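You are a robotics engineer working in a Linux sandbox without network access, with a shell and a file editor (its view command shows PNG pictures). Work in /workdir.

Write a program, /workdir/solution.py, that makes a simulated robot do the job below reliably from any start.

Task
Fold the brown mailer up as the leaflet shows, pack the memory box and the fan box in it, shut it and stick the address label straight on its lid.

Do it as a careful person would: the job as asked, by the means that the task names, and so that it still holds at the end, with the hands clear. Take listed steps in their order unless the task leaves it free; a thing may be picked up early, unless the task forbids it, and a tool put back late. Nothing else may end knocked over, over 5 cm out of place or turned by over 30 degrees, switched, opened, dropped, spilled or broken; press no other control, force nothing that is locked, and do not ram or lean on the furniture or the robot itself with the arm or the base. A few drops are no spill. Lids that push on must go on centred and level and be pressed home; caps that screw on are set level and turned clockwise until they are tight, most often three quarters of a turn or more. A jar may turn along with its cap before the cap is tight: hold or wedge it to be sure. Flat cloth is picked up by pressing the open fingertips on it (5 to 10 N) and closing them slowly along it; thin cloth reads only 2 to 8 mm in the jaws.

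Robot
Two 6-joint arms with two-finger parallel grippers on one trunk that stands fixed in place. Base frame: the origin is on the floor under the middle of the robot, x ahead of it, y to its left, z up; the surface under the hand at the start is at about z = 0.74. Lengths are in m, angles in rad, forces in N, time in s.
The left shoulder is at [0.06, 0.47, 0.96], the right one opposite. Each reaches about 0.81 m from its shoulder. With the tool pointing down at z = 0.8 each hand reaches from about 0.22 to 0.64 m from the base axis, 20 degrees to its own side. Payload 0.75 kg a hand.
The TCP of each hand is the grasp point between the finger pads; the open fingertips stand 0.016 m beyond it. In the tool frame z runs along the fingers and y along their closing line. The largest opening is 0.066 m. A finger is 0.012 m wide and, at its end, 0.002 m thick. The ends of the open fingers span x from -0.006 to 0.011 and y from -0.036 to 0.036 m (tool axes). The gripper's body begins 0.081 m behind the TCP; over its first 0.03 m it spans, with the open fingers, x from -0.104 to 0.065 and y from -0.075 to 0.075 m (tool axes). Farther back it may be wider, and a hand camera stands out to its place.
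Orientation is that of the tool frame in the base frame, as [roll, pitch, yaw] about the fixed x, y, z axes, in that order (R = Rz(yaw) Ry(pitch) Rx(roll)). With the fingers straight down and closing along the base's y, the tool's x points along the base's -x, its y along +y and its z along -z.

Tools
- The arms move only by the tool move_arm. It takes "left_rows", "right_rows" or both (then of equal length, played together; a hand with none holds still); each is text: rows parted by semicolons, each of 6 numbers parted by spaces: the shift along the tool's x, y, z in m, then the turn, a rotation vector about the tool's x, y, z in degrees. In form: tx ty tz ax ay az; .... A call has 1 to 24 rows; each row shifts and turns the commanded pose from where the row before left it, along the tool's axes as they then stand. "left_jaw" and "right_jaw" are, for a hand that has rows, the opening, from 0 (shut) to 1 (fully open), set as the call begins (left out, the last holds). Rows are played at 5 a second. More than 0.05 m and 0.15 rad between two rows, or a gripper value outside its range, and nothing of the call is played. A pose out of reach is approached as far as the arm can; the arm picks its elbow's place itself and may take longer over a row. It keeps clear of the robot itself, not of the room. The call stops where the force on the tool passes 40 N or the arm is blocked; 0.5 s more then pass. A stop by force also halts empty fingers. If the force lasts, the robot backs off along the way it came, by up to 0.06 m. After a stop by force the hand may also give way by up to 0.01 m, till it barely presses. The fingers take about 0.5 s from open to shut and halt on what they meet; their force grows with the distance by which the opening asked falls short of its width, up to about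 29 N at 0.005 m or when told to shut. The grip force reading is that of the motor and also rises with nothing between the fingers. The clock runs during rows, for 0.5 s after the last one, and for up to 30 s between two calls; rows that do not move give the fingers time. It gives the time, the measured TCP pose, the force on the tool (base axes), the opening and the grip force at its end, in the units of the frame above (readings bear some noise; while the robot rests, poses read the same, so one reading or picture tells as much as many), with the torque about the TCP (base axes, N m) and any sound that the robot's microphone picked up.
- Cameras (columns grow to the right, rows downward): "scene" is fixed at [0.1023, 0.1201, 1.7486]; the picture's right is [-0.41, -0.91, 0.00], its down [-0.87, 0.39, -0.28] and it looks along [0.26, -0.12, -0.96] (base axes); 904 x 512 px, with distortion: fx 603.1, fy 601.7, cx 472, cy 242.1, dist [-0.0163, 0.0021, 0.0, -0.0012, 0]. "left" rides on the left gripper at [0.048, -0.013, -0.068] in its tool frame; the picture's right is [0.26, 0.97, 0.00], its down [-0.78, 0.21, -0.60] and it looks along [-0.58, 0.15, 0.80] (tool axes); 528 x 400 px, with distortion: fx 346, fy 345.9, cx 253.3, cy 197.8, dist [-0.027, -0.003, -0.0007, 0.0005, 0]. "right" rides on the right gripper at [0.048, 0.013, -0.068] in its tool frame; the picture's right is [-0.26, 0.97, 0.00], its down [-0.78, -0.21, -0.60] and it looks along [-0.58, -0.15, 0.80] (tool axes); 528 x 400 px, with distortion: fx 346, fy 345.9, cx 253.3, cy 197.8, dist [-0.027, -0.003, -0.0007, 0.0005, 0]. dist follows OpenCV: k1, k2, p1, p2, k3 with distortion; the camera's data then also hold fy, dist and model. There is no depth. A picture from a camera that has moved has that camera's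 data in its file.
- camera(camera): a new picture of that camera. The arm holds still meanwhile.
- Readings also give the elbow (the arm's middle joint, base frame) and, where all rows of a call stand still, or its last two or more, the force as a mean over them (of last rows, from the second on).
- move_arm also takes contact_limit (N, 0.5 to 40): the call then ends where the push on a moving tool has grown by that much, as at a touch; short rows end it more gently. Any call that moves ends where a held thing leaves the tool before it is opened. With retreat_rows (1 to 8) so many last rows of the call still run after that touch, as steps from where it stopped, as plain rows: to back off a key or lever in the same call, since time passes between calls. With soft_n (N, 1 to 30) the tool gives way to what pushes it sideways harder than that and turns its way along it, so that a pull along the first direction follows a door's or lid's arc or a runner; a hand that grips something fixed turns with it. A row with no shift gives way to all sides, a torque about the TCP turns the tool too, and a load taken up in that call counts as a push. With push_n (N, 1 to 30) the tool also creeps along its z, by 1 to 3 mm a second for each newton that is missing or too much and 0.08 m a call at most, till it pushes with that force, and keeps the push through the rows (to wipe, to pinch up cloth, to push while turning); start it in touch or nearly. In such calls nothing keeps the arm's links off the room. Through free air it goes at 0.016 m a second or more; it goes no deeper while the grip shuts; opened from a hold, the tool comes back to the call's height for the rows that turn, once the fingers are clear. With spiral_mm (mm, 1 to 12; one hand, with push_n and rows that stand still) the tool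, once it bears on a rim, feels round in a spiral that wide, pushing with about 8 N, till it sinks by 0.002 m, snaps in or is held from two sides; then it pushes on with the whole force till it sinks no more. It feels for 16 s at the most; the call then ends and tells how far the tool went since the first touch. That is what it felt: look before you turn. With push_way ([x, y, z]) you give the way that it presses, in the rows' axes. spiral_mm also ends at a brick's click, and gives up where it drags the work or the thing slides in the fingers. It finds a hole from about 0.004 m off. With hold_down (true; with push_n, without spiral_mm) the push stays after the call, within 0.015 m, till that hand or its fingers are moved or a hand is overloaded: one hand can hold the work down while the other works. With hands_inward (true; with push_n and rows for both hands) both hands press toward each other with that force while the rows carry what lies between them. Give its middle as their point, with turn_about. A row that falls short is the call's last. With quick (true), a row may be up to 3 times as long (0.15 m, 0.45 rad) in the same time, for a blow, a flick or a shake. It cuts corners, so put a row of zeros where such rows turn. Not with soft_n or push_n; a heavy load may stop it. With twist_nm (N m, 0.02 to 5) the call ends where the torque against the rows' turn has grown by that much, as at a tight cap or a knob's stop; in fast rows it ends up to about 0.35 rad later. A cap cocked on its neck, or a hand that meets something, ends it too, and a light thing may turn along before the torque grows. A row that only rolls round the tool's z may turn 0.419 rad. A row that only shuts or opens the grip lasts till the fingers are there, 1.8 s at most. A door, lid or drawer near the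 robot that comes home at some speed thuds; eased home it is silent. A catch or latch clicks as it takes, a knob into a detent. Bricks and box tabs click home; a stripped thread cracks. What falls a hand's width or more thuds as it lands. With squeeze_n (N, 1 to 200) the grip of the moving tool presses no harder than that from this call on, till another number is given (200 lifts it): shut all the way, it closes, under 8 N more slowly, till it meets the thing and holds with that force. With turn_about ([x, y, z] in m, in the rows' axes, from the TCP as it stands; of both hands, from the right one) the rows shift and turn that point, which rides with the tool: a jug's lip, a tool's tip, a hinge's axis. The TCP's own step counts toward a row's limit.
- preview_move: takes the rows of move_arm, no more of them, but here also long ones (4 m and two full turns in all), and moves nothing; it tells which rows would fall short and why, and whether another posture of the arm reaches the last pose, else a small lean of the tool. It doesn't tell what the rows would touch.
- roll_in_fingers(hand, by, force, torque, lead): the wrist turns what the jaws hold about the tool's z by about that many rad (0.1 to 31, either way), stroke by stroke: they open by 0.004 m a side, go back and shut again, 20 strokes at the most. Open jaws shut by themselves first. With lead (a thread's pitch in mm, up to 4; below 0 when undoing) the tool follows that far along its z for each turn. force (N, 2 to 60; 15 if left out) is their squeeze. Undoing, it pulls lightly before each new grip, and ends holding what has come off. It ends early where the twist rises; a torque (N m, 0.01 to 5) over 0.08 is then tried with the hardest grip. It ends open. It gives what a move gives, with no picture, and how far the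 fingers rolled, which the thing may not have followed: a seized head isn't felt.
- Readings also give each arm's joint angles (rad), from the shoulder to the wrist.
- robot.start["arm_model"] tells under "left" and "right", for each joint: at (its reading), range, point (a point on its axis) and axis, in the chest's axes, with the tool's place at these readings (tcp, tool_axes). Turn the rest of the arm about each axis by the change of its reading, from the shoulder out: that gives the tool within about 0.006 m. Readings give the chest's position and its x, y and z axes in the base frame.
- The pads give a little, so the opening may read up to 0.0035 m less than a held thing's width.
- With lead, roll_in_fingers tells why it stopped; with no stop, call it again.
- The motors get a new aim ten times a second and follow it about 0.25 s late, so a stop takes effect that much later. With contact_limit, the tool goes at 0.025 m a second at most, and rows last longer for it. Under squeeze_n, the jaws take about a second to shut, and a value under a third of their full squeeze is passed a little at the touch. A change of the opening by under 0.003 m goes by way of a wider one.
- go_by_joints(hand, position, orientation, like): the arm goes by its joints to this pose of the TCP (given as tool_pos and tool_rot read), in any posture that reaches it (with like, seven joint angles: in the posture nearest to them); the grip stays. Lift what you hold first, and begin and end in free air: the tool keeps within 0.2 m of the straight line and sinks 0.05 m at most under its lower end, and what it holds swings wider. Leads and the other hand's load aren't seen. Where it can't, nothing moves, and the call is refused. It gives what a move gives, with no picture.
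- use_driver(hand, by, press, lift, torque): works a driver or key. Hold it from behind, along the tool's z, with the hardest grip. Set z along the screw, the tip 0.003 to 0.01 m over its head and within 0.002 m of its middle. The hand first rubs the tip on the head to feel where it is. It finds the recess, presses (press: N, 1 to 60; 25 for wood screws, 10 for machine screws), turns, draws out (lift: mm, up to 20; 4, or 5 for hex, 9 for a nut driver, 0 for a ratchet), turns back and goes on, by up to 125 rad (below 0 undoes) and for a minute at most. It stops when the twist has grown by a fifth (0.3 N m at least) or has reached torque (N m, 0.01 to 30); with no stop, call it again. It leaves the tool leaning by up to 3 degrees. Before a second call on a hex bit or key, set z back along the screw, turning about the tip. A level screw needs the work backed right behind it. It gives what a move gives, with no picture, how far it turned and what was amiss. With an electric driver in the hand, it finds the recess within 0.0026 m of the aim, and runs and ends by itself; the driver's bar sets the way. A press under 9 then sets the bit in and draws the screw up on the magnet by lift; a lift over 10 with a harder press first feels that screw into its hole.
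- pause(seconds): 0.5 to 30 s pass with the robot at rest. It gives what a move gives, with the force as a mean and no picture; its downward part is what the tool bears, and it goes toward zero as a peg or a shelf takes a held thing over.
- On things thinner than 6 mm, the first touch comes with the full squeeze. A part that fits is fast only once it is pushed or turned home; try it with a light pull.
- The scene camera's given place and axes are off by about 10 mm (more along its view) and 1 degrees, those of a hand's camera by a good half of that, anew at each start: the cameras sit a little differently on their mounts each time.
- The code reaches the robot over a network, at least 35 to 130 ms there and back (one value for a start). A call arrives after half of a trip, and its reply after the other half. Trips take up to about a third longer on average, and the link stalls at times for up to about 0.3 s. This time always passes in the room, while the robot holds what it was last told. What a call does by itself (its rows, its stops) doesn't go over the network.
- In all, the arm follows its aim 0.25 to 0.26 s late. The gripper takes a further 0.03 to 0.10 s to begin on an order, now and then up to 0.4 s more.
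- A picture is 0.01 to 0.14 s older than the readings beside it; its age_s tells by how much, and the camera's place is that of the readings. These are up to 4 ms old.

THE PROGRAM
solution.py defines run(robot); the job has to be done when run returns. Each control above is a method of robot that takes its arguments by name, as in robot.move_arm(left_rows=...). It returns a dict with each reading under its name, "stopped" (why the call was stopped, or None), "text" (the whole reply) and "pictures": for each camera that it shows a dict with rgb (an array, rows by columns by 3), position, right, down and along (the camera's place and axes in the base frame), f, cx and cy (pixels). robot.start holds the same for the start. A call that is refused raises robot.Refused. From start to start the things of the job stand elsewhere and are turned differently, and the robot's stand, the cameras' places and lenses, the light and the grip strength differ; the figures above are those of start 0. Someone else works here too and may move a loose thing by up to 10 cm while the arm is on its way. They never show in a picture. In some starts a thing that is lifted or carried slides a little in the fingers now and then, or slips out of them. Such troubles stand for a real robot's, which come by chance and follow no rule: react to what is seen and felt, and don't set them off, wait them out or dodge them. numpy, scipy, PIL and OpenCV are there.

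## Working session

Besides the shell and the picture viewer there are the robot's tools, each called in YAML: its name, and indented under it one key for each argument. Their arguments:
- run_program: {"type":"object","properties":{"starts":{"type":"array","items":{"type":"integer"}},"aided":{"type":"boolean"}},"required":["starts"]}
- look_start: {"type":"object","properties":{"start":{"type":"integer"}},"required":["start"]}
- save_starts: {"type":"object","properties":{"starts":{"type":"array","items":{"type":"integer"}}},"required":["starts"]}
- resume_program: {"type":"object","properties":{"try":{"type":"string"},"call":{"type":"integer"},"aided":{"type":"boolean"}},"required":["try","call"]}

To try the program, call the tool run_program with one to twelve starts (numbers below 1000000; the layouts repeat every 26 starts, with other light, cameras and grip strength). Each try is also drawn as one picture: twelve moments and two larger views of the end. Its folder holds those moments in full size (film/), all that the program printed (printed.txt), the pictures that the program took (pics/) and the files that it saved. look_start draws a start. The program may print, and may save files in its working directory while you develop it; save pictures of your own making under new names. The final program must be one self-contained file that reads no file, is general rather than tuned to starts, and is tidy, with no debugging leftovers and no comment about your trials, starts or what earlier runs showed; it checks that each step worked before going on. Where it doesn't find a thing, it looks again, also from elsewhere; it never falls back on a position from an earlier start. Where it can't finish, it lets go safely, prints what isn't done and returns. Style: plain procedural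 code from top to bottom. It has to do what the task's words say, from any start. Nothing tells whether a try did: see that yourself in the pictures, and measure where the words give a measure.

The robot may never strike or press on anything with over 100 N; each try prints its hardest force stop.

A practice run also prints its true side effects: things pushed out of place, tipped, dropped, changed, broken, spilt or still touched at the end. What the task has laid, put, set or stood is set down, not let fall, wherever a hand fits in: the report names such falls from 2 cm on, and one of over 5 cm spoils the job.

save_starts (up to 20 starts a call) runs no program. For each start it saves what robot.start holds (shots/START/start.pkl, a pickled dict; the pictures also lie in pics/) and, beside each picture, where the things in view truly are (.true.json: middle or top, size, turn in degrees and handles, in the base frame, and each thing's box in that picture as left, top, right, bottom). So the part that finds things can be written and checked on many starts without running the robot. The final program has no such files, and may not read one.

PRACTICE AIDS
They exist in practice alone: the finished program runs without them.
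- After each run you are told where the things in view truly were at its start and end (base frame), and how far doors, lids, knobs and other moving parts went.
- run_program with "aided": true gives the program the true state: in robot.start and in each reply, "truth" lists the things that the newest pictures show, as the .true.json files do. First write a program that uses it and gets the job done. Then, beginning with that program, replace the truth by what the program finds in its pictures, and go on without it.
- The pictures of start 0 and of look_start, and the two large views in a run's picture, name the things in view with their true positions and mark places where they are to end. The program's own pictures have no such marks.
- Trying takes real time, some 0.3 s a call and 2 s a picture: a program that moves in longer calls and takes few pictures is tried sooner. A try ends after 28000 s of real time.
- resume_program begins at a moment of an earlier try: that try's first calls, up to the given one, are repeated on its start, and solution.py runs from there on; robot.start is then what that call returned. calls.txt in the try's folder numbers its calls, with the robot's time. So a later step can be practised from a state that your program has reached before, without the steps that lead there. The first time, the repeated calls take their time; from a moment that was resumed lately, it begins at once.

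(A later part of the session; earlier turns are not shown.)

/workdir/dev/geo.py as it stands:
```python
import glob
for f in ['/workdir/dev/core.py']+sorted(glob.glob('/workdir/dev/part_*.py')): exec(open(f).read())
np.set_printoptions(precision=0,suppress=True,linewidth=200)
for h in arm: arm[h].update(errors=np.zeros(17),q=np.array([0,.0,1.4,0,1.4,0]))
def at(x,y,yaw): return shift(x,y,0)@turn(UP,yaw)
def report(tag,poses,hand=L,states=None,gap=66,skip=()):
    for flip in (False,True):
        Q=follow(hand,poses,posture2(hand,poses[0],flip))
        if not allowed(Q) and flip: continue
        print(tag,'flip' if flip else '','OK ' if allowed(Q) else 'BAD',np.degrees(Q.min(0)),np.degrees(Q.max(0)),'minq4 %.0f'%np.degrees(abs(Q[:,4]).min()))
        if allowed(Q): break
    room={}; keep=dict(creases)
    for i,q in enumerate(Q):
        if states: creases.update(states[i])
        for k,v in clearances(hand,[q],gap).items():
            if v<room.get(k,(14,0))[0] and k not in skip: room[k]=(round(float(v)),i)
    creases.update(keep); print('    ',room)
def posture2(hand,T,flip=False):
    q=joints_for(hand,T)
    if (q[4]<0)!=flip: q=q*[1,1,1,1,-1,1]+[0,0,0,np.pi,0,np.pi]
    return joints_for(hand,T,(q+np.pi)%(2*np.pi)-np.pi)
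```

View /workdir/runs/061_start43/film.png

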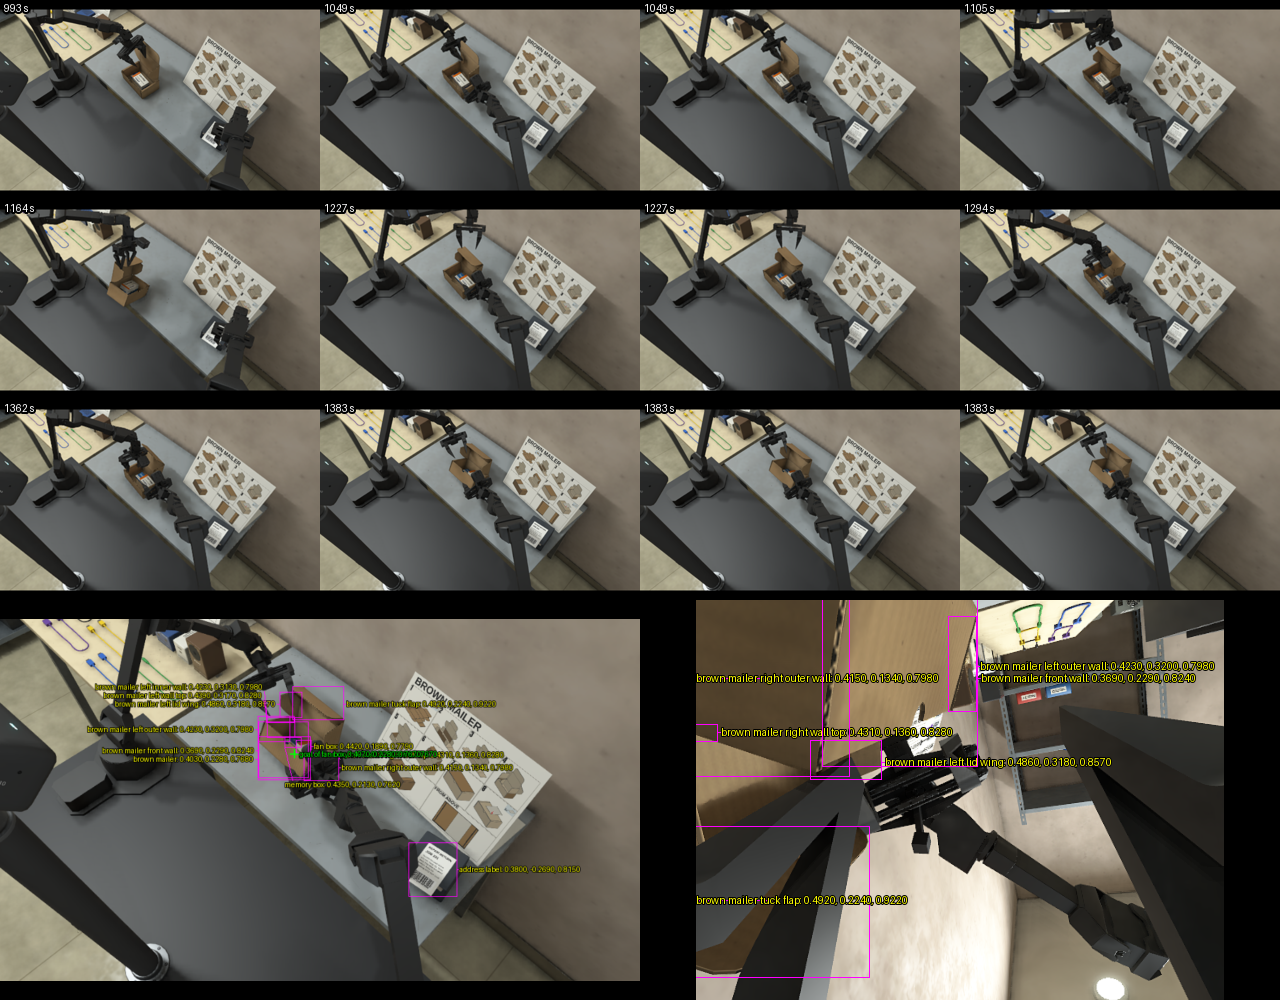

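```bash
cd /workdir && cat dev/data.py dev/dbg.py dev/part_1model.py && cut -c1-170 runs/060_start43/log.txt | grep -v '^    \|File' | head -24
```

```text
exec(open('/workdir/dev/geo.py').read())
import pickle,sys,time
np.set_printoptions(precision=1)
def log(*a,**k): pass
def keep(*a,**k): pass
def xyw(T): return '(%.1f,%.1f,%.1f)' % (*T[:2, 3], heading(T[:, 0]))
def short(n): return ''.join(w[0] for w in n.split())
def records(d,kind=None):
    V={}; f=open(d+'/data.pkl','rb')
    while True:
        try: r=pickle.load(f)
        except EOFError: return
        r['views']=[V.setdefault(v['call'],v) for v in r['views']]
        if kind in (None,r['kind']): yield r
def load(r):
    for h in arm: arm[h].update(r['arm'][h])
    mailer.update(r['mailer']); creases.update(r['creases']); things.update(r['things']); out=[]
    for v in r['views']:
        now['reply']=v['reply']; rgb=cv2.imdecode(v['png'],1); out.append(dict(develop(v['hand'],dict(v['pic'],rgb=rgb)),rgb=rgb,call=v['call']))
    return out
def true_thing(r,n):
    t=r['T'][n]; return r['G']@spot(t['centre'][0]*1000,t['centre'][1]*1000,t['yaw'])
def sheet(tiles,cols,out='/tmp/a.png'):
    tiles=tiles+[0*tiles[0]]*(-len(tiles)%cols); cv2.imwrite(out,np.vstack([np.hstack(tiles[i:i+cols]) for i in range(0,len(tiles),cols)])[...,::-1])

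import pickle, copy, base64, zlib, time, traceback
np.set_printoptions(precision=1, suppress=True, linewidth=250)
MOCK = False; DATA = []; OVERRIDE = True
def log(*a, **k):
    with open('log.txt', 'a') as f: print(*a, file=f, **k)
_print = print
def print(*a, **k): return _print(*a, **k) if k or a[0] == 'FAILED' else log('>>', *a)
def fmt(v): return '(' + ','.join('%.0f' % a for a in v) + ')'
def xyw(T): return '(%.1f,%.1f,%.1f)' % (*T[:2, 3], heading(T[:, 0]))
def short(n): return ''.join(w[0] for w in n.split())
def tell(tag='', hands=(L,)):
    M = inv(mailer['pose'])
    log(f"  #{now.get('calls',0)} {tag}", *[f"{h[0]}{fmt((M @ where(h))[:3,3])}e{fmt(M[:3,:3] @ (where(h) - aim(h))[:3,3])}F{fmt(M[:3,:3] @ force(h))}w{width(h):.1f}" for h in hands], *news())
def news():
    out = []; told = now.setdefault('told', {})
    if 'T' not in now: return out
    D = inv(mailer['pose']) @ true_thing('brown mailer'); t = now['T']['brown mailer']
    if np.hypot(*D[:2, 3]) > 2.5 or abs(heading(D[:, 0])) > 1.5 or t['tilt'] > 1: out.append('M' + fmt((*D[:2, 3], heading(D[:, 0]))) + 't%d' % t['tilt'])
    for n in PANELS:
        t = now['T'].get('brown mailer ' + TRUE.get(n, n))
        if t and abs(t['now'] - told.get(n, 0)) > 3: told[n] = t['now']; out.append('%s=%.0f' % (short(n), t['now']))
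    return out
def tips(h):
    T = inv(mailer['pose']) @ where(h); return ' tips z %.1f %.1f' % tuple(apply(T, [(0, -width(h) / 2, 0), (0, width(h) / 2, 0)])[:, 2])
def snap(c): return now['robot'].camera(camera=c)
class Counted:
    def __init__(self, robot): self.robot = robot; self.start = robot.start; self.Refused = robot.Refused
    def __getattr__(self, name):
        def call(**k):
            r = getattr(self.robot, name)(**k); now['calls'] = now.get('calls', 0) + 1; now['clock'] = r.get('clock', now.get('clock'))
            for t in r.get('truth') or []: now.setdefault('T', {})[t['name']] = dict(t, at=now['calls'])
            odd = {a: str(v)[:110] for a, v in r.items() if not a.startswith(('left_', 'right_', 'chest', 'stops so', 'stopped in')) and 'allow a turn' not in a and a not in ('text', 'clock', 'pictures', 'truth') and v}
            if odd and name != 'camera': log('  !!', now['calls'], odd)
            return r
        return call
_develop = develop
def develop(hand, picture):
    v = _develop(hand, picture); v['call'] = now.get('calls'); v['pic'] = {k: x for k, x in picture.items() if k != 'rgb'}
    v['reply'] = {k: x for k, x in now['reply'].items() if k.startswith(('left_', 'right_'))}; now['shots'] = now.get('shots', 0) + 1
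    if not MOCK: v['png'] = cv2.imencode('.png', picture['rgb'])[1]
    return v
def keep(kind, views, **k):
    if MOCK: return
    with open('data.pkl', 'ab') as f:
        pickle.dump(dict(k, kind=kind, views=[{a: v[a] for a in ('hand', 'call', 'pic', 'reply', 'png')} if not v.get('kept') else {'call': v['call']} for v in views], arm=arm, T=now.get('T'), G=now.get('G'), calls=now['calls'],
                         mailer={a: b for a, b in mailer.items() if a != 'frame'}, creases=creases, things=things), f)
    for v in views: v['kept'] = True
def true_thing(n):
    t = now['T'][n]; return now.get('G', np.eye(4)) @ spot(t['centre'][0] * 1000, t['centre'][1] * 1000, t['yaw'])
def gauge():
    if 'T' not in now: return
    A, B = [], []
    for n, (_, p, out, o) in PANELS.items():
        t = now['T'].get('brown mailer ' + TRUE.get(n, n))
        if t and 'ear' not in n and 'wing' not in n: A.append((*p, 0)); B.append(np.array(t['pivot'][:2]) * 1000)
    M = true_thing('brown mailer'); x = least_squares(lambda x: (apply(M @ spot(*x), A)[:, :2] - B).ravel(), np.zeros(3)).x
    now['G'] = mailer['pose'] @ inv(M @ spot(*x)); log('gauge', xyw(inv(M @ spot(*x)) @ mailer['pose']), x)
TRUE = {'front': 'front wall', 'back': 'back wall', 'tuck': 'tuck flap'}
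for s in SIDE: TRUE.update({s + ' outer': s + ' outer wall', s + ' inner': s + ' inner wall', s + ' top': s + ' wall top', s + ' wing': s + ' lid wing'})
TNAME = {'feeder': 'address label', 'label': 'address label', 'leaflet': 'mailer leaflet'}
def seen_thing(name, score, pose, views, near=None):
    n = TNAME.get(name, name); keep('thing', views, name=name, score=score, pose=pose, near=near); t = now.get('T', {}).get(n)
    log(f"  #{now['calls']} seen", name, '%.2f' % score, xyw(pose) if near is None else 'off' + xyw(inv(near) @ pose), *(['err', xyw(inv(true_thing(n) @ shift(0, -96 * (name == 'leaflet'), 0)) @ pose), 'z%.0f t%.0f' % (t['centre'][2] * 1000 - 740, t.get('tilt', 0))] if t else []))
_track = track
def track(views, loose, far=False):
    t0 = time.process_time(); a, P, A = _track(views, loose, far); t0 = time.process_time() - t0; TA = {}; D = None
    if 'T' in now:
        TA = {n: t['now'] for n in PANELS for t in [now['T'].get('brown mailer ' + TRUE.get(n, n))] if t and t['at'] >= views[0]['call']}; M = true_thing('brown mailer'); D = inv(M) @ P
    dull = [s + p for s in SIDE for p in (' top', ' inner') if creases[s + ' top'] > 75]
    keep('track', views, loose=loose, TA=TA, found=(a, P, A))
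    bad = D is not None and (np.hypot(*D[:2, 3]) > 5 or abs(heading(D[:, 0])) > 3 or any(abs(TA[n] - A[n]) > 12 for n in TA if n not in dull) or a < .6)
    log(f"#{now['calls']} look %.2f %.1fs" % (a, t0), 'moved', xyw(inv(mailer['pose']) @ P), *(['err', xyw(D) + 't%d' % now['T']['brown mailer']['tilt']] if D is not None else []),
        *['%s=%.0f' % (short(n), A[n]) + ('/%.0f' % TA[n] if n in TA else '') for n in PANELS if n in loose or n not in dull and (abs(TA.get(n, A[n]) - A[n]) > 4 + 7 * ('ear' in n) or abs(A[n] - creases[n]) > 4)], 'BAD' * bool(bad))
    return (1, M, {**creases, **{n: A[n] for n in loose}, **TA}) if bad and OVERRIDE else (a, P, A)
_play = play
def play(joints, *a, **k):
    for h, Q in joints.items():
        for q in Q:
            if not allowed(q): log('NOT ALLOWED', h, true_pose(h, q)[:3, 3], np.degrees(q)); break
    return _play(joints, *a, **k)
_travel = travel
def travel(hand, T, *a, **k):
    try: return _travel(hand, T, *a, **k)
    except Failed as e:
        q0, q1 = arm[hand]['q'], posture(hand, T); log('NOWAY', e, np.degrees(q0).round(), np.degrees(q1).round(), [{n: round(float(v)) for n, v in clearances(hand, [q]).items() if v < 25} for q in (q0, q1)]); raise
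def mark(name):
    now.setdefault('marks', []).append(name); wait(0.5)
    pickle.dump((arm, {k: v for k, v in now.items() if k not in ('robot',)}, mailer, creases, things, obstacles), open(f'state_{name}.pkl', 'wb')); log('MARK', name, now['calls'], 'clock %.0f cpu %.0f pics' % (now['clock'], time.process_time()), now.get('shots'))
def run(robot):
    if robot.start['clock'] < 5: begin(Counted(robot))
    else:
        now.update(robot=Counted(robot), clicks=0)
        a, n, *rest = min((pickle.loads(zlib.decompress(base64.b64decode(s))) for s in STATE), key=lambda s: abs(s[1]['clock'] - robot.start['clock']))
        for h in arm: arm[h].update(a[h])
        now.update(n)
        for d, e in zip((mailer, creases, things, obstacles), rest): d.update(e)
        if 'warmth' in mailer: mailer['brown'] = np.float32(mailer['warmth'] + .15 * (4.3 if mailer.pop('warmth') > .5 else 4.7)); creases.update({k: 0. for k in creases if abs(creases[k]) < 6})
    for step, _ in STEPS:
        if step.__name__ in now.get('marks', []): continue
        now['tries'] = {'fold_left_side': 3, 'fold_right_side': 4}.get(step.__name__, 8)
        try: step()
        except Exception:
            log(''.join(traceback.format_exc().splitlines(True)[3:])[-1500:])
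            if MOCK: raise
            print('FAILED', step.__name__)
            snap('scene'); return
        if step.__name__ == 'find_mailer': gauge(); log(*[arm[h]['errors'] / SPREAD for h in arm], mailer['brown'])
        mark(step.__name__)
        if step.__name__ == LAST: break


# ---------------------------------------------------------------- the mailer

def both_halves(half):
    return half + [(-u, v) for u, v in half[::-1]]


# Each panel: the panel it hangs on, a point of its crease, the way it leads out, its outline on the flat blank.
PANELS = {
    'floor': (None, (0, 0), 0, both_halves([(93.3, -56.5), (93.3, 56.5)])),
    'front': ('floor', (0, -56.5), -90,
              both_halves([(3, -114.3), (8.3, -117.8), (10.8, -124.5), (90, -124.5), (90, -56.5)])),
    'back': ('floor', (0, 56.5), 90, both_halves([(90, 56.5), (90, 124.7)])),
    'lid': ('back', (0, 124.7), 90, both_halves([(82, 124.7), (82, 234)])),
    'tuck': ('lid', (0, 234), 90,
             both_halves([(77.2, 234), (77.2, 277), (75.7, 284), (71.5, 290.5), (65, 294.8), (58, 296.3)]))}
for side, sign in SIDE.items():
    ear = [(90, 59.5), (139.5, 59.5), (142.5, 62.5), (142.5, 106.4), (118, 120.6), (90, 122.5)]
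    for name, parent, outline in (
            ('front ear', 'front', [(u, -v) for u, v in ear[::-1]]),
            ('back ear', 'back', ear),
            ('outer', 'floor', [(93.3, -58), (161.3, -58), (161.3, 58), (93.3, 58)]),
            ('top', side + ' outer', [(161.3, -54), (168.1, -53.7), (168.1, 53.7), (161.3, 54)]),
            ('inner', side + ' top', [(168.1, -53.7), (234, -50.8), (234, 50.8), (168.1, 53.7)]),
            ('wing', 'lid', [(82, 127), (92, 128.6), (102, 133), (112.1, 140.4), (122.1, 150.4), (133.5, 164),
                             (141.5, 175), (141.5, 207.3), (82, 228.4)])):
        PANELS[side + ' ' + name] = (parent, (sign * outline[0][0], 0), 90 - 90 * sign,
                                     [(sign * u, v) for u, v in outline[::sign]])
SLABS = {name: solid(outline, 0, 3) for name, (*_, outline) in PANELS.items()}
FLAT = dict.fromkeys(PANELS, 0.)


@lru_cache(maxsize=999)
def crease(name, angle):
    _, point, out, _ = PANELS[name]
    return turn((sin(out), -cos(out), 0), angle, (*point, 1.5))


def panel(angles, name):
    """Takes points of the flat blank to where they lie in the mailer's frame with the creases at these angles."""
    parent = PANELS[name][0]
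    return np.eye(4) if parent is None else panel(angles, parent) @ crease(name, angles[name])


def bite(u, v, toward, hand_up):
    """A hand that holds the flat blank at (u, v) between its pads, pointing toward a heading; hand_up is 1 or -1."""
    z, y = np.array([cos(toward), sin(toward), 0]), hand_up * UP
    return make((u, v, 1.5), np.column_stack([np.cross(y, z), y, z]))


def folding(name, hold, first, *later):
    """The poses of a hand that holds a panel while the creases go through these angles."""
    poses = [panel(first, name) @ hold]
    for change in later:
        n = int(sum(abs(angle - first[key]) for key, angle in change.items()) / 5.5) + 1
        for i in range(1, n + 1):
            angles = {**first, **{key: first[key] + (angle - first[key]) * i / n for key, angle in change.items()}}
            poses.append(panel(angles, name) @ hold)
        first = angles
    return poses


mailer = {'pose': np.eye(4)}
creases = dict(FLAT)


def placed(name):
    return mailer['pose'] @ panel(creases, name)
#470 look 0.79 0.4s moved (-1.1,-3.1,1.4) err (0.4,1.4,-0.1)t0 
  #473 held r(80,-11,74)e(-1,-3,-0)F(-3,1,21)w60.4
left wing ease 26 -30
  #477 left wing bent l(-99,36,141)e(-1,2,-1)F(-2,5,-4)w2.1 lw=64
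  #484 left wing l(-34,58,128)e(3,-0,-0)F(-1,2,4)w19.1 lw=162
#493 look 0.81 0.3s moved (-0.6,-2.4,-0.0) err (-0.4,-0.0,-0.1)t0 lw=93/92 
tuck ease 10 -45
  #498 tuck bent l(-56,32,176)e(0,-1,1)F(0,-5,8)w2.0 t=100 lw=92
#509 look 0.84 0.4s moved (0.5,2.5,0.3) err (0.2,2.5,0.2)t0 t=55/58 
  #513 held r(87,-11,72)e(-0,-1,-3)F(-0,-1,21)w60.5 M(1,-3,1)t1 t=58 rt=94 ri=87
  #515 (15, 72) l(-26,43,184)e(-1,4,2)F(3,9,2)w59.9 M(1,-3,1)t1 l=11 t=76
  #516 (42, 82) l(-27,-3,142)e(-2,2,3)F(2,7,2)w59.9 M(1,-3,1)t0 l=39 t=89
  #519 (50, 100) l(-25,-4,120)e(-0,3,4)F(2,5,3)w60.2 M(1,-3,1)t0 t=111
  #521 (55, 114) l(-25,0,107)e(0,2,1)F(-0,-0,5)w60.2 M(2,-3,1)t0 t=122
  #526 (68, 110) l(-25,-8,94)e(-2,13,9)F(2,10,4)w61.7 M(1,-4,1)t0 l=51
  !! 528 {'stopped': 'stopped in row 3 (left hand): the force on the tool passed its limit at 40 N (the readings are from after the '}
>> Trying again: stopped in row 3 (left hand): the force on the tool passed its limit at 40 N (the readings are from after the stop); the commanded pose is now the measur
#537 look 0.82 0.5s moved (2.5,-3.3,0.7) err (0.6,-0.0,-0.1)t0 l=27/28 t=70/72 
  #538 held r(86,-10,70)e(2,-1,-1)F(-1,-1,16)w60.2 l=28 t=72
  #541 (15, 72) l(-26,35,180)e(-1,1,-1)F(-4,-8,-1)w60.2
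  #542 (42, 82) l(-25,-7,138)e(-0,2,2)F(2,7,1)w60.6 l=45 t=80
  #545 (50, 100) l(-25,-8,116)e(1,2,3)F(3,5,3)w60.6 t=105
  #547 (55, 114) l(-25,-3,104)e(0,1,0)F(-1,0,5)w60.9 l=49 t=116
  #552 (68, 110) l(-24,-6,95)e(3,20,17)F(1,10,17)w61.3 t=120
```

```bash
cd /workdir && cat dev/part_6erect.py
```

```text
# ---------------------------------------------------------------- holding and moving the mailer

ON_FLAP, ON_LEFT_WALL, ON_RIGHT_WALL, BY_RIGHT_WALL = (203, -5, 6), (-80, -5, 74), (81, -8, 74), (88, -10, 75)
RIGHT_OUT, TIPPING, PACKING = spot(385, 270, 68), spot(400, 280, 105), spot(375, 235, -97)


def lies_at(place):
    return apart(mailer['pose'], place) < 18 and askew(mailer['pose'], place) < 8


def slope(name):
    return np.degrees(np.arccos(np.clip(panel(creases, name)[2, 2], -1, 1)))


def let_up():
    if now.pop('holding', False):
        move(R, above(aim(R), 25), step=8, press=0 * UP)


def stand_back():
    let_up()
    park(R)


def hold_down(point):
    """The right hand presses on the flat flap or lays its fingers across a finished wall."""
    p = apply(mailer['pose'], point)
    way = heading(p - SHOULDER[R] if point == ON_FLAP else -point[0] * mailer['pose'][:, 0])
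    T = tool(p, way + 180, 45 if point == ON_FLAP else 69, way)
    if now.get('holding') != point or apart(aim(R), T) > (20 if point == ON_FLAP else 5):
        let_up()
        if clearances(R, [posture(R, T)])['other arm'] < 20 and width(L) > 10:
            park(L)
        travel(R, above(T, 30), {ON_FLAP: 66, ON_LEFT_WALL: 50}.get(point, 60))
        now['holding'] = point
        move(R, T, step=8)
    if not arm[R]['press'].any():
        bear(R, 18)
        tell('held', [R])


def carry(*places):
    hold = inv(mailer['pose']) @ aim(L)
    try:
        move(L, *[T @ hold for T in through([mailer['pose'], *places], 12, 4)])
    finally:
        mailer['pose'] = level(aim(L) @ inv(hold))


def drag(place):
    T, way = mailer['pose'] @ tool((0, 40, 3), -90), (place - mailer['pose'])[:3, 3]
    travel(L, above(T, 20), 66)
    move(L, T, step=6)
    bear(L, 14)
    move(L, T, press=7 * unit(way) - 14 * UP)
    move(L, make(way) @ T, step=8)
    bear(L, 0)
    move(L, above(aim(L), 40))
    mailer['pose'] = place


def carry_by_front(hand_up, *places):
    stand_back()
    hold = mailer['pose'] @ crease('front', 86) @ bite(-35, -95, 90, hand_up)
    travel(L, behind(hold, 55), 56)
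    move(L, hold, step=15)
    grip(L, 0)
    carry(*places)
    grip(L, 20)
    move(L, behind(aim(L), 60))


def take_left_wall():
    stand_back()
    hold = mailer['pose'] @ tool((-90, -8, 45), 90, 10, 90)
    travel(L, behind(hold, 45), 30)
    move(L, hold, step=12)
    if grip(L, 0) < 4:
        raise Failed('the side wall is not in the hand')


def leave_left_wall():
    grip(L, 26)
    move(L, behind(aim(L), 50))


def turn_right_side_out():
    while not lies_at(RIGHT_OUT):
        with attempt('floor'):
            take_left_wall()
            yaw = heading(mailer['pose'][:, 0]) % 360
            places = [mailer['pose'], *[spot(440, 350, via) for via in (210, 150) if via < yaw], RIGHT_OUT]
            carry(*[above(T, 4) for T in places], RIGHT_OUT)
            leave_left_wall()


def turn_for_packing():
    while not lies_at(PACKING):
        with attempt('floor'):
            yaw = heading(mailer['pose'][:, 0]) % 360
            if yaw < 215:
                carry_by_front(-1, *[spot(390, 340, via) for via in (110, 215) if via > yaw], PACKING)
            else:
                take_left_wall()
                carry(PACKING)
                leave_left_wall()


# ---------------------------------------------------------------- the front and back walls

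# For the flaps that are raised from flat: a point of the free edge, its distance from the crease, the hand's roll.
FLAPS = {'front': ((-35, -124.5, 0), 68, 180), 'left inner': ((-234, 0, 0), 67, -90)}


def pinch(name, gap, tilt, angle=0):
    edge, length, roll = FLAPS[name]
    out = np.array([cos(PANELS[name][2]), sin(PANELS[name][2]), 0])
    return (make(gap * out) @ turn(np.cross(out, UP), angle, edge - length * out + 1.5 * UP)
            @ turn(np.cross(out, UP), tilt, edge) @ tool(edge - 33 * out, roll))


def start_flap(name):
    """Raises a flat flap: one finger bears on it by the crease while the other clamps its free edge."""
    M = mailer['pose']
    inward = -M[:3, :3] @ (cos(PANELS[name][2]), sin(PANELS[name][2]), 0)
    beside, set_on = M @ pinch(name, 5, -6), M @ pinch(name, -2, -2.2)
    travel(L, above(beside, 30), 66)
    move(L, above(beside, 6), step=10)
    move(L, above(beside, -0.7), step=3)
    settle(L, above(M @ pinch(name, -2, -6), -0.3), 1.2, (1, 1, 0))
    tell('slid' + tips(L), [L])
    move(L, set_on, angle=2, press=2 * inward - 3 * UP)
    move(L, set_on, set_on, press=5 * inward - 22 * UP)
    tell('pressed' + tips(L), [L])
    grip(L, 50, squeeze_n=9)
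    tell('pinched' + tips(L), [L])
    move(L, *[M @ pinch(name, -2, -2.2, a) for a in np.linspace(3, 55, 9)], press=-10 * UP)
    tell('raised', [L])
    wait(3)
    move(L, aim(L), aim(L), jaw=66, squeeze_n=200, press=0 * UP)
    move(L, behind(aim(L), 35))
    creases[name] = 24


def catching(name, first, twist):
    """The poses and gaps with which closing jaws draw a half-raised flap up into line with the hand."""
    _, _, roll = FLAPS[name]
    edge, length, tilt = ((-35, -124.5, 0), 68, 25) if name == 'front' else ((-234, -15, 0), 69, 35)
    way = PANELS[name][2]
    out, depth, poses, gaps = np.array([cos(way), sin(way), 0]), 19 / cos(tilt), [], []
    for angle in np.linspace(first, 90 - tilt, 8):
        lip = apply(turn(np.cross(out, UP), angle, edge - length * out + 1.5 * UP), edge)
        gaps.append((depth * cos(tilt + angle) + 3) / sin(tilt + angle))
        poses.append(tool(lip, roll, tilt, way + 180) @ shift(0, sin(way - roll) * gaps[-1] / 2, depth)
                     @ turn((0, 1, 0), twist))
    return poses, gaps


def catch(name, twist=-28, ahead=()):
    poses, gaps = catching(name, max(slope(name), 20), twist)
    poses = [mailer['pose'] @ T for T in poses]
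    travel(L, above(behind(poses[0], 35), 10), gaps[0] + 18, ahead)
    move(L, behind(poses[0], 30), poses[0], step=10)
    move(L, *poses, jaw=0)
    tell('caught', [L])


def flat_place(x):
    """A place for the flat blank at which the left hand has just room at the table's end."""
    return spot(x, min(things['table'][1, 3] + 218, 355), -90)


def left_out():
    y = min(things['table'][1, 3] + 186, 290)
    return spot(412, y, heading((412, y, 0) - SHOULDER[L]) - 90)


def front_course(place, twist):
    """The poses of the hand that catches the front wall at a place, sets it upright and carries the blank by it."""
    first, *_, caught = catching('front', 20, twist)[0]
    upright = crease('front', 25) @ caught
    stops = [place @ T for T in (above(behind(first, 35), 10), first, caught, upright)]
    return stops[:1] + through([*stops, flat_place(410) @ upright], 60, 7) + [flat_place(410) @ crease('front', 58) @ upright]


def front_twist(place):
    """The margin with which the front wall can be caught, and the twist that keeps the wrist off straight meanwhile."""
    return max((min(ease(L, front_course(place, twist), 45, [*PANELS, *BOXES, 'other arm']), 12) - 0.25 * abs(twist), twist)
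               for twist in (0, 8, -8, 15, -15))


def starting_place():
    """Where the left hand can best get at the front flap, with the least dragging."""
    def worth(place):
        poses = [place @ pinch('front', 0, 0, angle) for angle in (0, 28, 55)]
        room = outside(apply(place, BLANK), obstacles['leaflet']).min() - 12 * (place is not M)
        margin = min(ease(L, poses, 66, [*PANELS, *BOXES, 'other arm']), room)
        return min(margin, front_twist(place)[0] if margin > 0 else -50) - 0.04 * apart(place, M) - 2 * (place is not M)

    M = mailer['pose']
    others = [spot(x, flat_place(x)[1, 3] + y, heading(M[:, 0])) for x in range(390, 480, 20) for y in range(-60, 61, 30)]
    return max([M, *others], key=worth)


def blank_route(first, last):
    """Straight, shifting first or turning first, whichever keeps the blank off the leaflet."""
    def room(route):
        points = np.vstack([apply(T, BLANK) for T in through([first, *route], 20, 6)])
        return round(min(outside(points, obstacles['leaflet']).min(), 25))

    return max([last], [make(last[:3, 3], first[:3, :3]), last], [make(first[:3, 3], last[:3, :3]), last], key=room)


def make_room():
    """Lays a box aside if the blank would push it, or if the folded tray would bar the way to it."""
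    first = starting_place()
    legs = [([mailer['pose'], first], {}),
            ([first, *blank_route(first, flat_place(410)), flat_place(380)], {'front': 90}),
            ([flat_place(380), left_out()], {'front': 90, 'back': 90})]
    swept = cKDTree(np.vstack([apply(T @ panel({**FLAT, **angles}, name), RIMS[name][0][::3])
                               for stops, angles in legs for T in through(stops, 15, 4) for name in PANELS]))

    def suits(name, pose, margin):
        return (swept.query(apply(pose, SHAPES[name]))[0].min() > margin
                and (grasps(R, name, pose, TILTS, SLANTS) or grasps(L, name, pose, (0,), SLANTS[:1])))

    for name in sorted(BOXES, key=lambda name: things[name][1, 3]):
        while not suits(name, things[name], 15):
            hands = (L, R) if things[name][1, 3] > 40 else (R, L)
            with attempt():
                if not any(shift_box(hand, name, lambda place: suits(name, place, 22)) for hand in hands):
                    break
    park(R)


def crease_front():
    def swing(first, last, count):
        move(L, *[mailer['pose'] @ crease('front', angle) @ hold for angle in np.linspace(first, last, count)])

    _, twist = front_twist(mailer['pose'])
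    catch('front', twist, front_course(mailer['pose'], twist))
    hold = inv(mailer['pose'] @ crease('front', 65)) @ aim(L)
    swing(70, 90, 5)
    carry(*blank_route(mailer['pose'], flat_place(410)))
    swing(95, 151, 12)
    tell('crease', [L])
    wait(9)
    swing(143, 87, 11)
    grip(L, 20)
    move(L, behind(aim(L), 45))
    creases.update({'front': 86, 'left front ear': -7, 'right front ear': -7})


def fold_front():
    while creases['front'] < 72:
        with attempt('front'):
            if creases['front'] > 12:
                crease_front()
            elif (place := starting_place()) is mailer['pose']:
                start_flap('front')
            else:
                drag(place)


def start_back():
    """Tips the floor up by the left flap, so that the table folds the back wall."""
    stand_back()
    catch('left inner')
    place = flat_place(380)
    carry(place)
    hold = inv(place) @ aim(L)
    path = [above(place @ crease('back', -angle) @ hold, 3) for angle in np.linspace(0, 76, 14)]
    move(L, *path)
    tell('pitched', [L])
    wait(6)
    move(L, *path[::-1], place @ hold)
    creases.update({'back': 40, 'left inner': 30})
    hold_down(ON_FLAP)
    grip(L, 24)
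    move(L, behind(aim(L), 50))


def crease_back():
    """The shut fingers push the lid over by its wing, then bear on the back wall itself."""
    def by_wing(angle):
        steep = max(104.5, angle)
        edge = apply(panel({**creases, 'back': angle}, 'left wing'), (-116, 216.5, 0))
        return mailer['pose'] @ tool(edge + (0, 2.3 - 20 * cos(steep), -20 * sin(steep)), 0, 18, 0)

    def on(u, v, angle):
        return mailer['pose'] @ tool(apply(crease('back', angle), (u, v, 0)) + (0, 2.3, 0), 0, 18, 0)

    hold_down(ON_FLAP)
    first = make(12 * mailer['pose'][:3, 1]) @ by_wing(creases['back'])
    travel(L, above(first, 40), 0)
    move(L, first, *[by_wing(angle) for angle in np.linspace(creases['back'], 142, 20)])
    move(L, on(-70, 175, 142), on(-50, 117, 143), step=12)
    move(L, on(-50, 117, 147), step=2, press=-3 * UP)
    tell('back', [L, R])
    wait(10)
    move(L, on(-50, 117, 140), step=3, press=0 * UP)
    move(L, on(-70, 175, 140), by_wing(140), step=20)
    move(L, *[by_wing(angle) for angle in np.linspace(135, 72, 10)])
    creases.update({'back': 88, 'left back ear': -18, 'right back ear': -18})
    move(L, behind(aim(L), 50))


def fold_back():
    while creases['back'] < 72:
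        with attempt('back', 'left inner'):
            if creases['back'] > 18:
                crease_back()
            elif slope('left inner') > 14:
                start_back()
            else:
                start_flap('left inner')


# ---------------------------------------------------------------- the ears and the side walls

# For each ear: the point that is pushed, and the hand's tilt, heading and roll at each of
# the SWING angles, such that only the fingertips touch the card.
SWING = (-28, 18, 62, 105, 146)
PUSHES = {
    'left front ear': ((-133, -74), (36, 39, 41, 43, 48), (72, 58, 40, 20, 0), (235, 222, 207, 192, 176)),
    'left back ear': ((-133, 74), (43, 45, 43, 42, 41), (-56, -35, -10, 8, 24), (150, 160, 172, 187, 200)),
    'right front ear': ((133, -74), (22, 36, 40, 40, 48), (125, 162, 165, 165, 178), (60, 60, 60, 60, 70)),
    'right back ear': ((133, 74), (50, 50, 50, 48, 41), (225, 210, 180, 150, 123), (160, 138, 102, 82, 80))}


def push_round(name):
    """Pushes an ear so far past square that it springs back to square."""
    def at(angle):
        tip = apply(panel({**creases, 'front': 90, 'back': 90, name: angle}, name), (*point, -4))
        tilt, toward, roll = (np.interp(angle, SWING, values) for values in turns)
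        return mailer['pose'] @ tool(tip, roll, tilt, toward)

    point, *turns = PUSHES[name]
    path = [at(angle) for angle in np.linspace(creases[name] - 14, 149, 20)]
    travel(L, behind(path[0], 60), 0, path)
    move(L, *path, step=15)
    tell(name, [L])
    wait(8)
    move(L, *[at(angle) for angle in np.linspace(149, 68, 8)])
    move(L, behind(aim(L), 70))
    creases[name] = 87


def fold_left_ears():
    for name, place in (('left back ear', flat_place(380)), ('left front ear', left_out())):
        while creases[name] < 72:
            with attempt(name):
                if lies_at(place):
                    hold_down(ON_FLAP)
                    push_round(name)
                else:
                    carry_by_front(1, place)


def nudge_walls():
    """Sets the front and back walls upright, so that their ears lie low enough for the side to roll over them."""
    for wall, first, last in (('back', *[tool((-128, v, 140), 110, 35, 8) for v in (108, 52)]),
                              ('front', *[tool((-60, v, 52), 180) for v in (-98, -61)])):
        first, last = mailer['pose'] @ first, mailer['pose'] @ last
        travel(L, behind(first, 25), 0)
        move(L, first, last, last, step=9)
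        move(L, first, behind(first, 25))
        creases[wall] = 88


def side_angles(side, outer, top, inner):
    return {**creases, side + ' outer': outer, side + ' top': top, side + ' inner': inner}


def raise_left_side():
    """Lifts the side by its inner wall, and pulls inward while bending on, so that the crease next to it breaks too."""
    def swing(*stages):
        path = folding('left inner', hold, *[side_angles(L, *stage) for stage in stages])
        move(L, *[mailer['pose'] @ T for T in path])

    catch('left inner')
    hold = inv(mailer['pose'] @ panel(side_angles(L, 0, 0, 55), 'left inner')) @ aim(L)
    swing((0, 0, 55), (45, 5, 50), (90, 5, 30))
    tell('swung', [L])
    move(L, *[aim(L)] * 6, press=7 * mailer['pose'][:3, 0] - 3 * UP)
    tell('pulled', [L])
    swing((90, 5, 30), (90, 24, 38))
    tell('curled', [L])
    wait(3)
    move(L, *[aim(L)] * 4, press=0 * UP)
    tell('eased', [L])
    wait(3)
    swing((90, 24, 38), (55, 18, 28))
    grip(L, 24)
    move(L, behind(aim(L), 40))
    tell('left', [L])
    creases.update(side_angles(L, 50, 14, 28))


def roll_side(side):
    """Pushes the inner wall over, then down close to its fold; forks the double wall and draws the tabs down."""
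    def fork(u, z):
        return mailer['pose'] @ tool((s * u, 0, z), 90, 12, 90)

    def against(*angles):
        steep, depth = max(104.5, sum(angles)), 53 if side == L else 36
        u, _, z = apply(panel(side_angles(side, *angles), side + ' inner'), (s * 234, 0, 0))
        return fork(s * u - depth * cos(steep) + 21.3, z - depth * sin(steep))

    s, (outer, top, inner) = SIDE[side], [creases[side + part] for part in (' outer', ' top', ' inner')]
    travel(L, behind(against(outer - 9, top, inner), 65), 38)
    move(L, *[against(angle, top, inner) for angle in np.linspace(outer - 9, 90, 10)], step=12)
    move(L, against(90, 18, inner + 5), step=2, press=-2.5 * s * mailer['pose'][:3, 0])
    tell('upright', [L])
    move(L, *[against(90, angle, inner + 15) for angle in np.linspace(20, 85, 9)], press=0 * UP)
    tell('top', [L])
    move(L, fork(77, 54), fork(77, 21), step=4)
    tell('forked', [L])
    now['clicks'] = 0
    move(L, fork(90, 23), step=3, jaw=0)
    for u, squeeze in ((90, 12), (92, 20)):
        grip(L, 0, squeeze_n=200)
        tell('pinched', [L])
        grip(L, 0, squeeze_n=squeeze)
        move(L, fork(u, 13), step=2, press=-14 * UP)
        tell('drawn', [L])
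        if now['clicks'] >= 2:
            break
        move(L, aim(L), fork(90, 24), step=4, jaw=15, press=0 * UP)
    move(L, aim(L), aim(L), jaw=45, squeeze_n=200, press=0 * UP)
    move(L, behind(aim(L), 85))
    creases.update(side_angles(side, 90, 90, 90) if now['clicks'] else side_angles(side, 50, 35, 65))


def locked(side):
    """A side wall whose tabs have not caught springs open again."""
    return creases[side + ' outer'] > 80 and creases[side + ' top'] + creases[side + ' inner'] > 150


def fold_left_side():
    while not locked(L):
        with attempt('left outer', 'left inner'):
            if not lies_at(left_out()):
                carry_by_front(1, left_out())
                continue
            hold_down(ON_FLAP)
            if creases['left outer'] > 35:
                roll_side(L)
            elif slope('left inner') > 14:
                nudge_walls()
                raise_left_side()
            else:
                start_flap('left inner')


def fold_right_ears():
    for name in ('right back ear', 'right front ear'):
        while creases[name] < 72:
            turn_right_side_out()
            with attempt(name):
                hold_down(ON_LEFT_WALL)
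                push_round(name)


def tip_over():
    """Stands the tray on its open side, so that the table folds that side's outer wall."""
    take_left_wall()
    carry(TIPPING)
    hold = inv(TIPPING) @ aim(L)
    path = [above(TIPPING @ crease('right outer', -angle) @ hold, 2 + angle / 8) for angle in np.linspace(0, 93, 17)]
    move(L, *path)
    tell('tipped', [L])
    wait(7)
    move(L, *path[::-1], TIPPING @ hold)
    carry(RIGHT_OUT)
    leave_left_wall()
    creases['right outer'] = 42


def fold_right_side():
    while not locked(R):
        turn_right_side_out()
        with attempt('right outer', 'right inner'):
            if creases['right outer'] > 26:
                hold_down(ON_LEFT_WALL)
                roll_side(R)
            else:
                tip_over()
```

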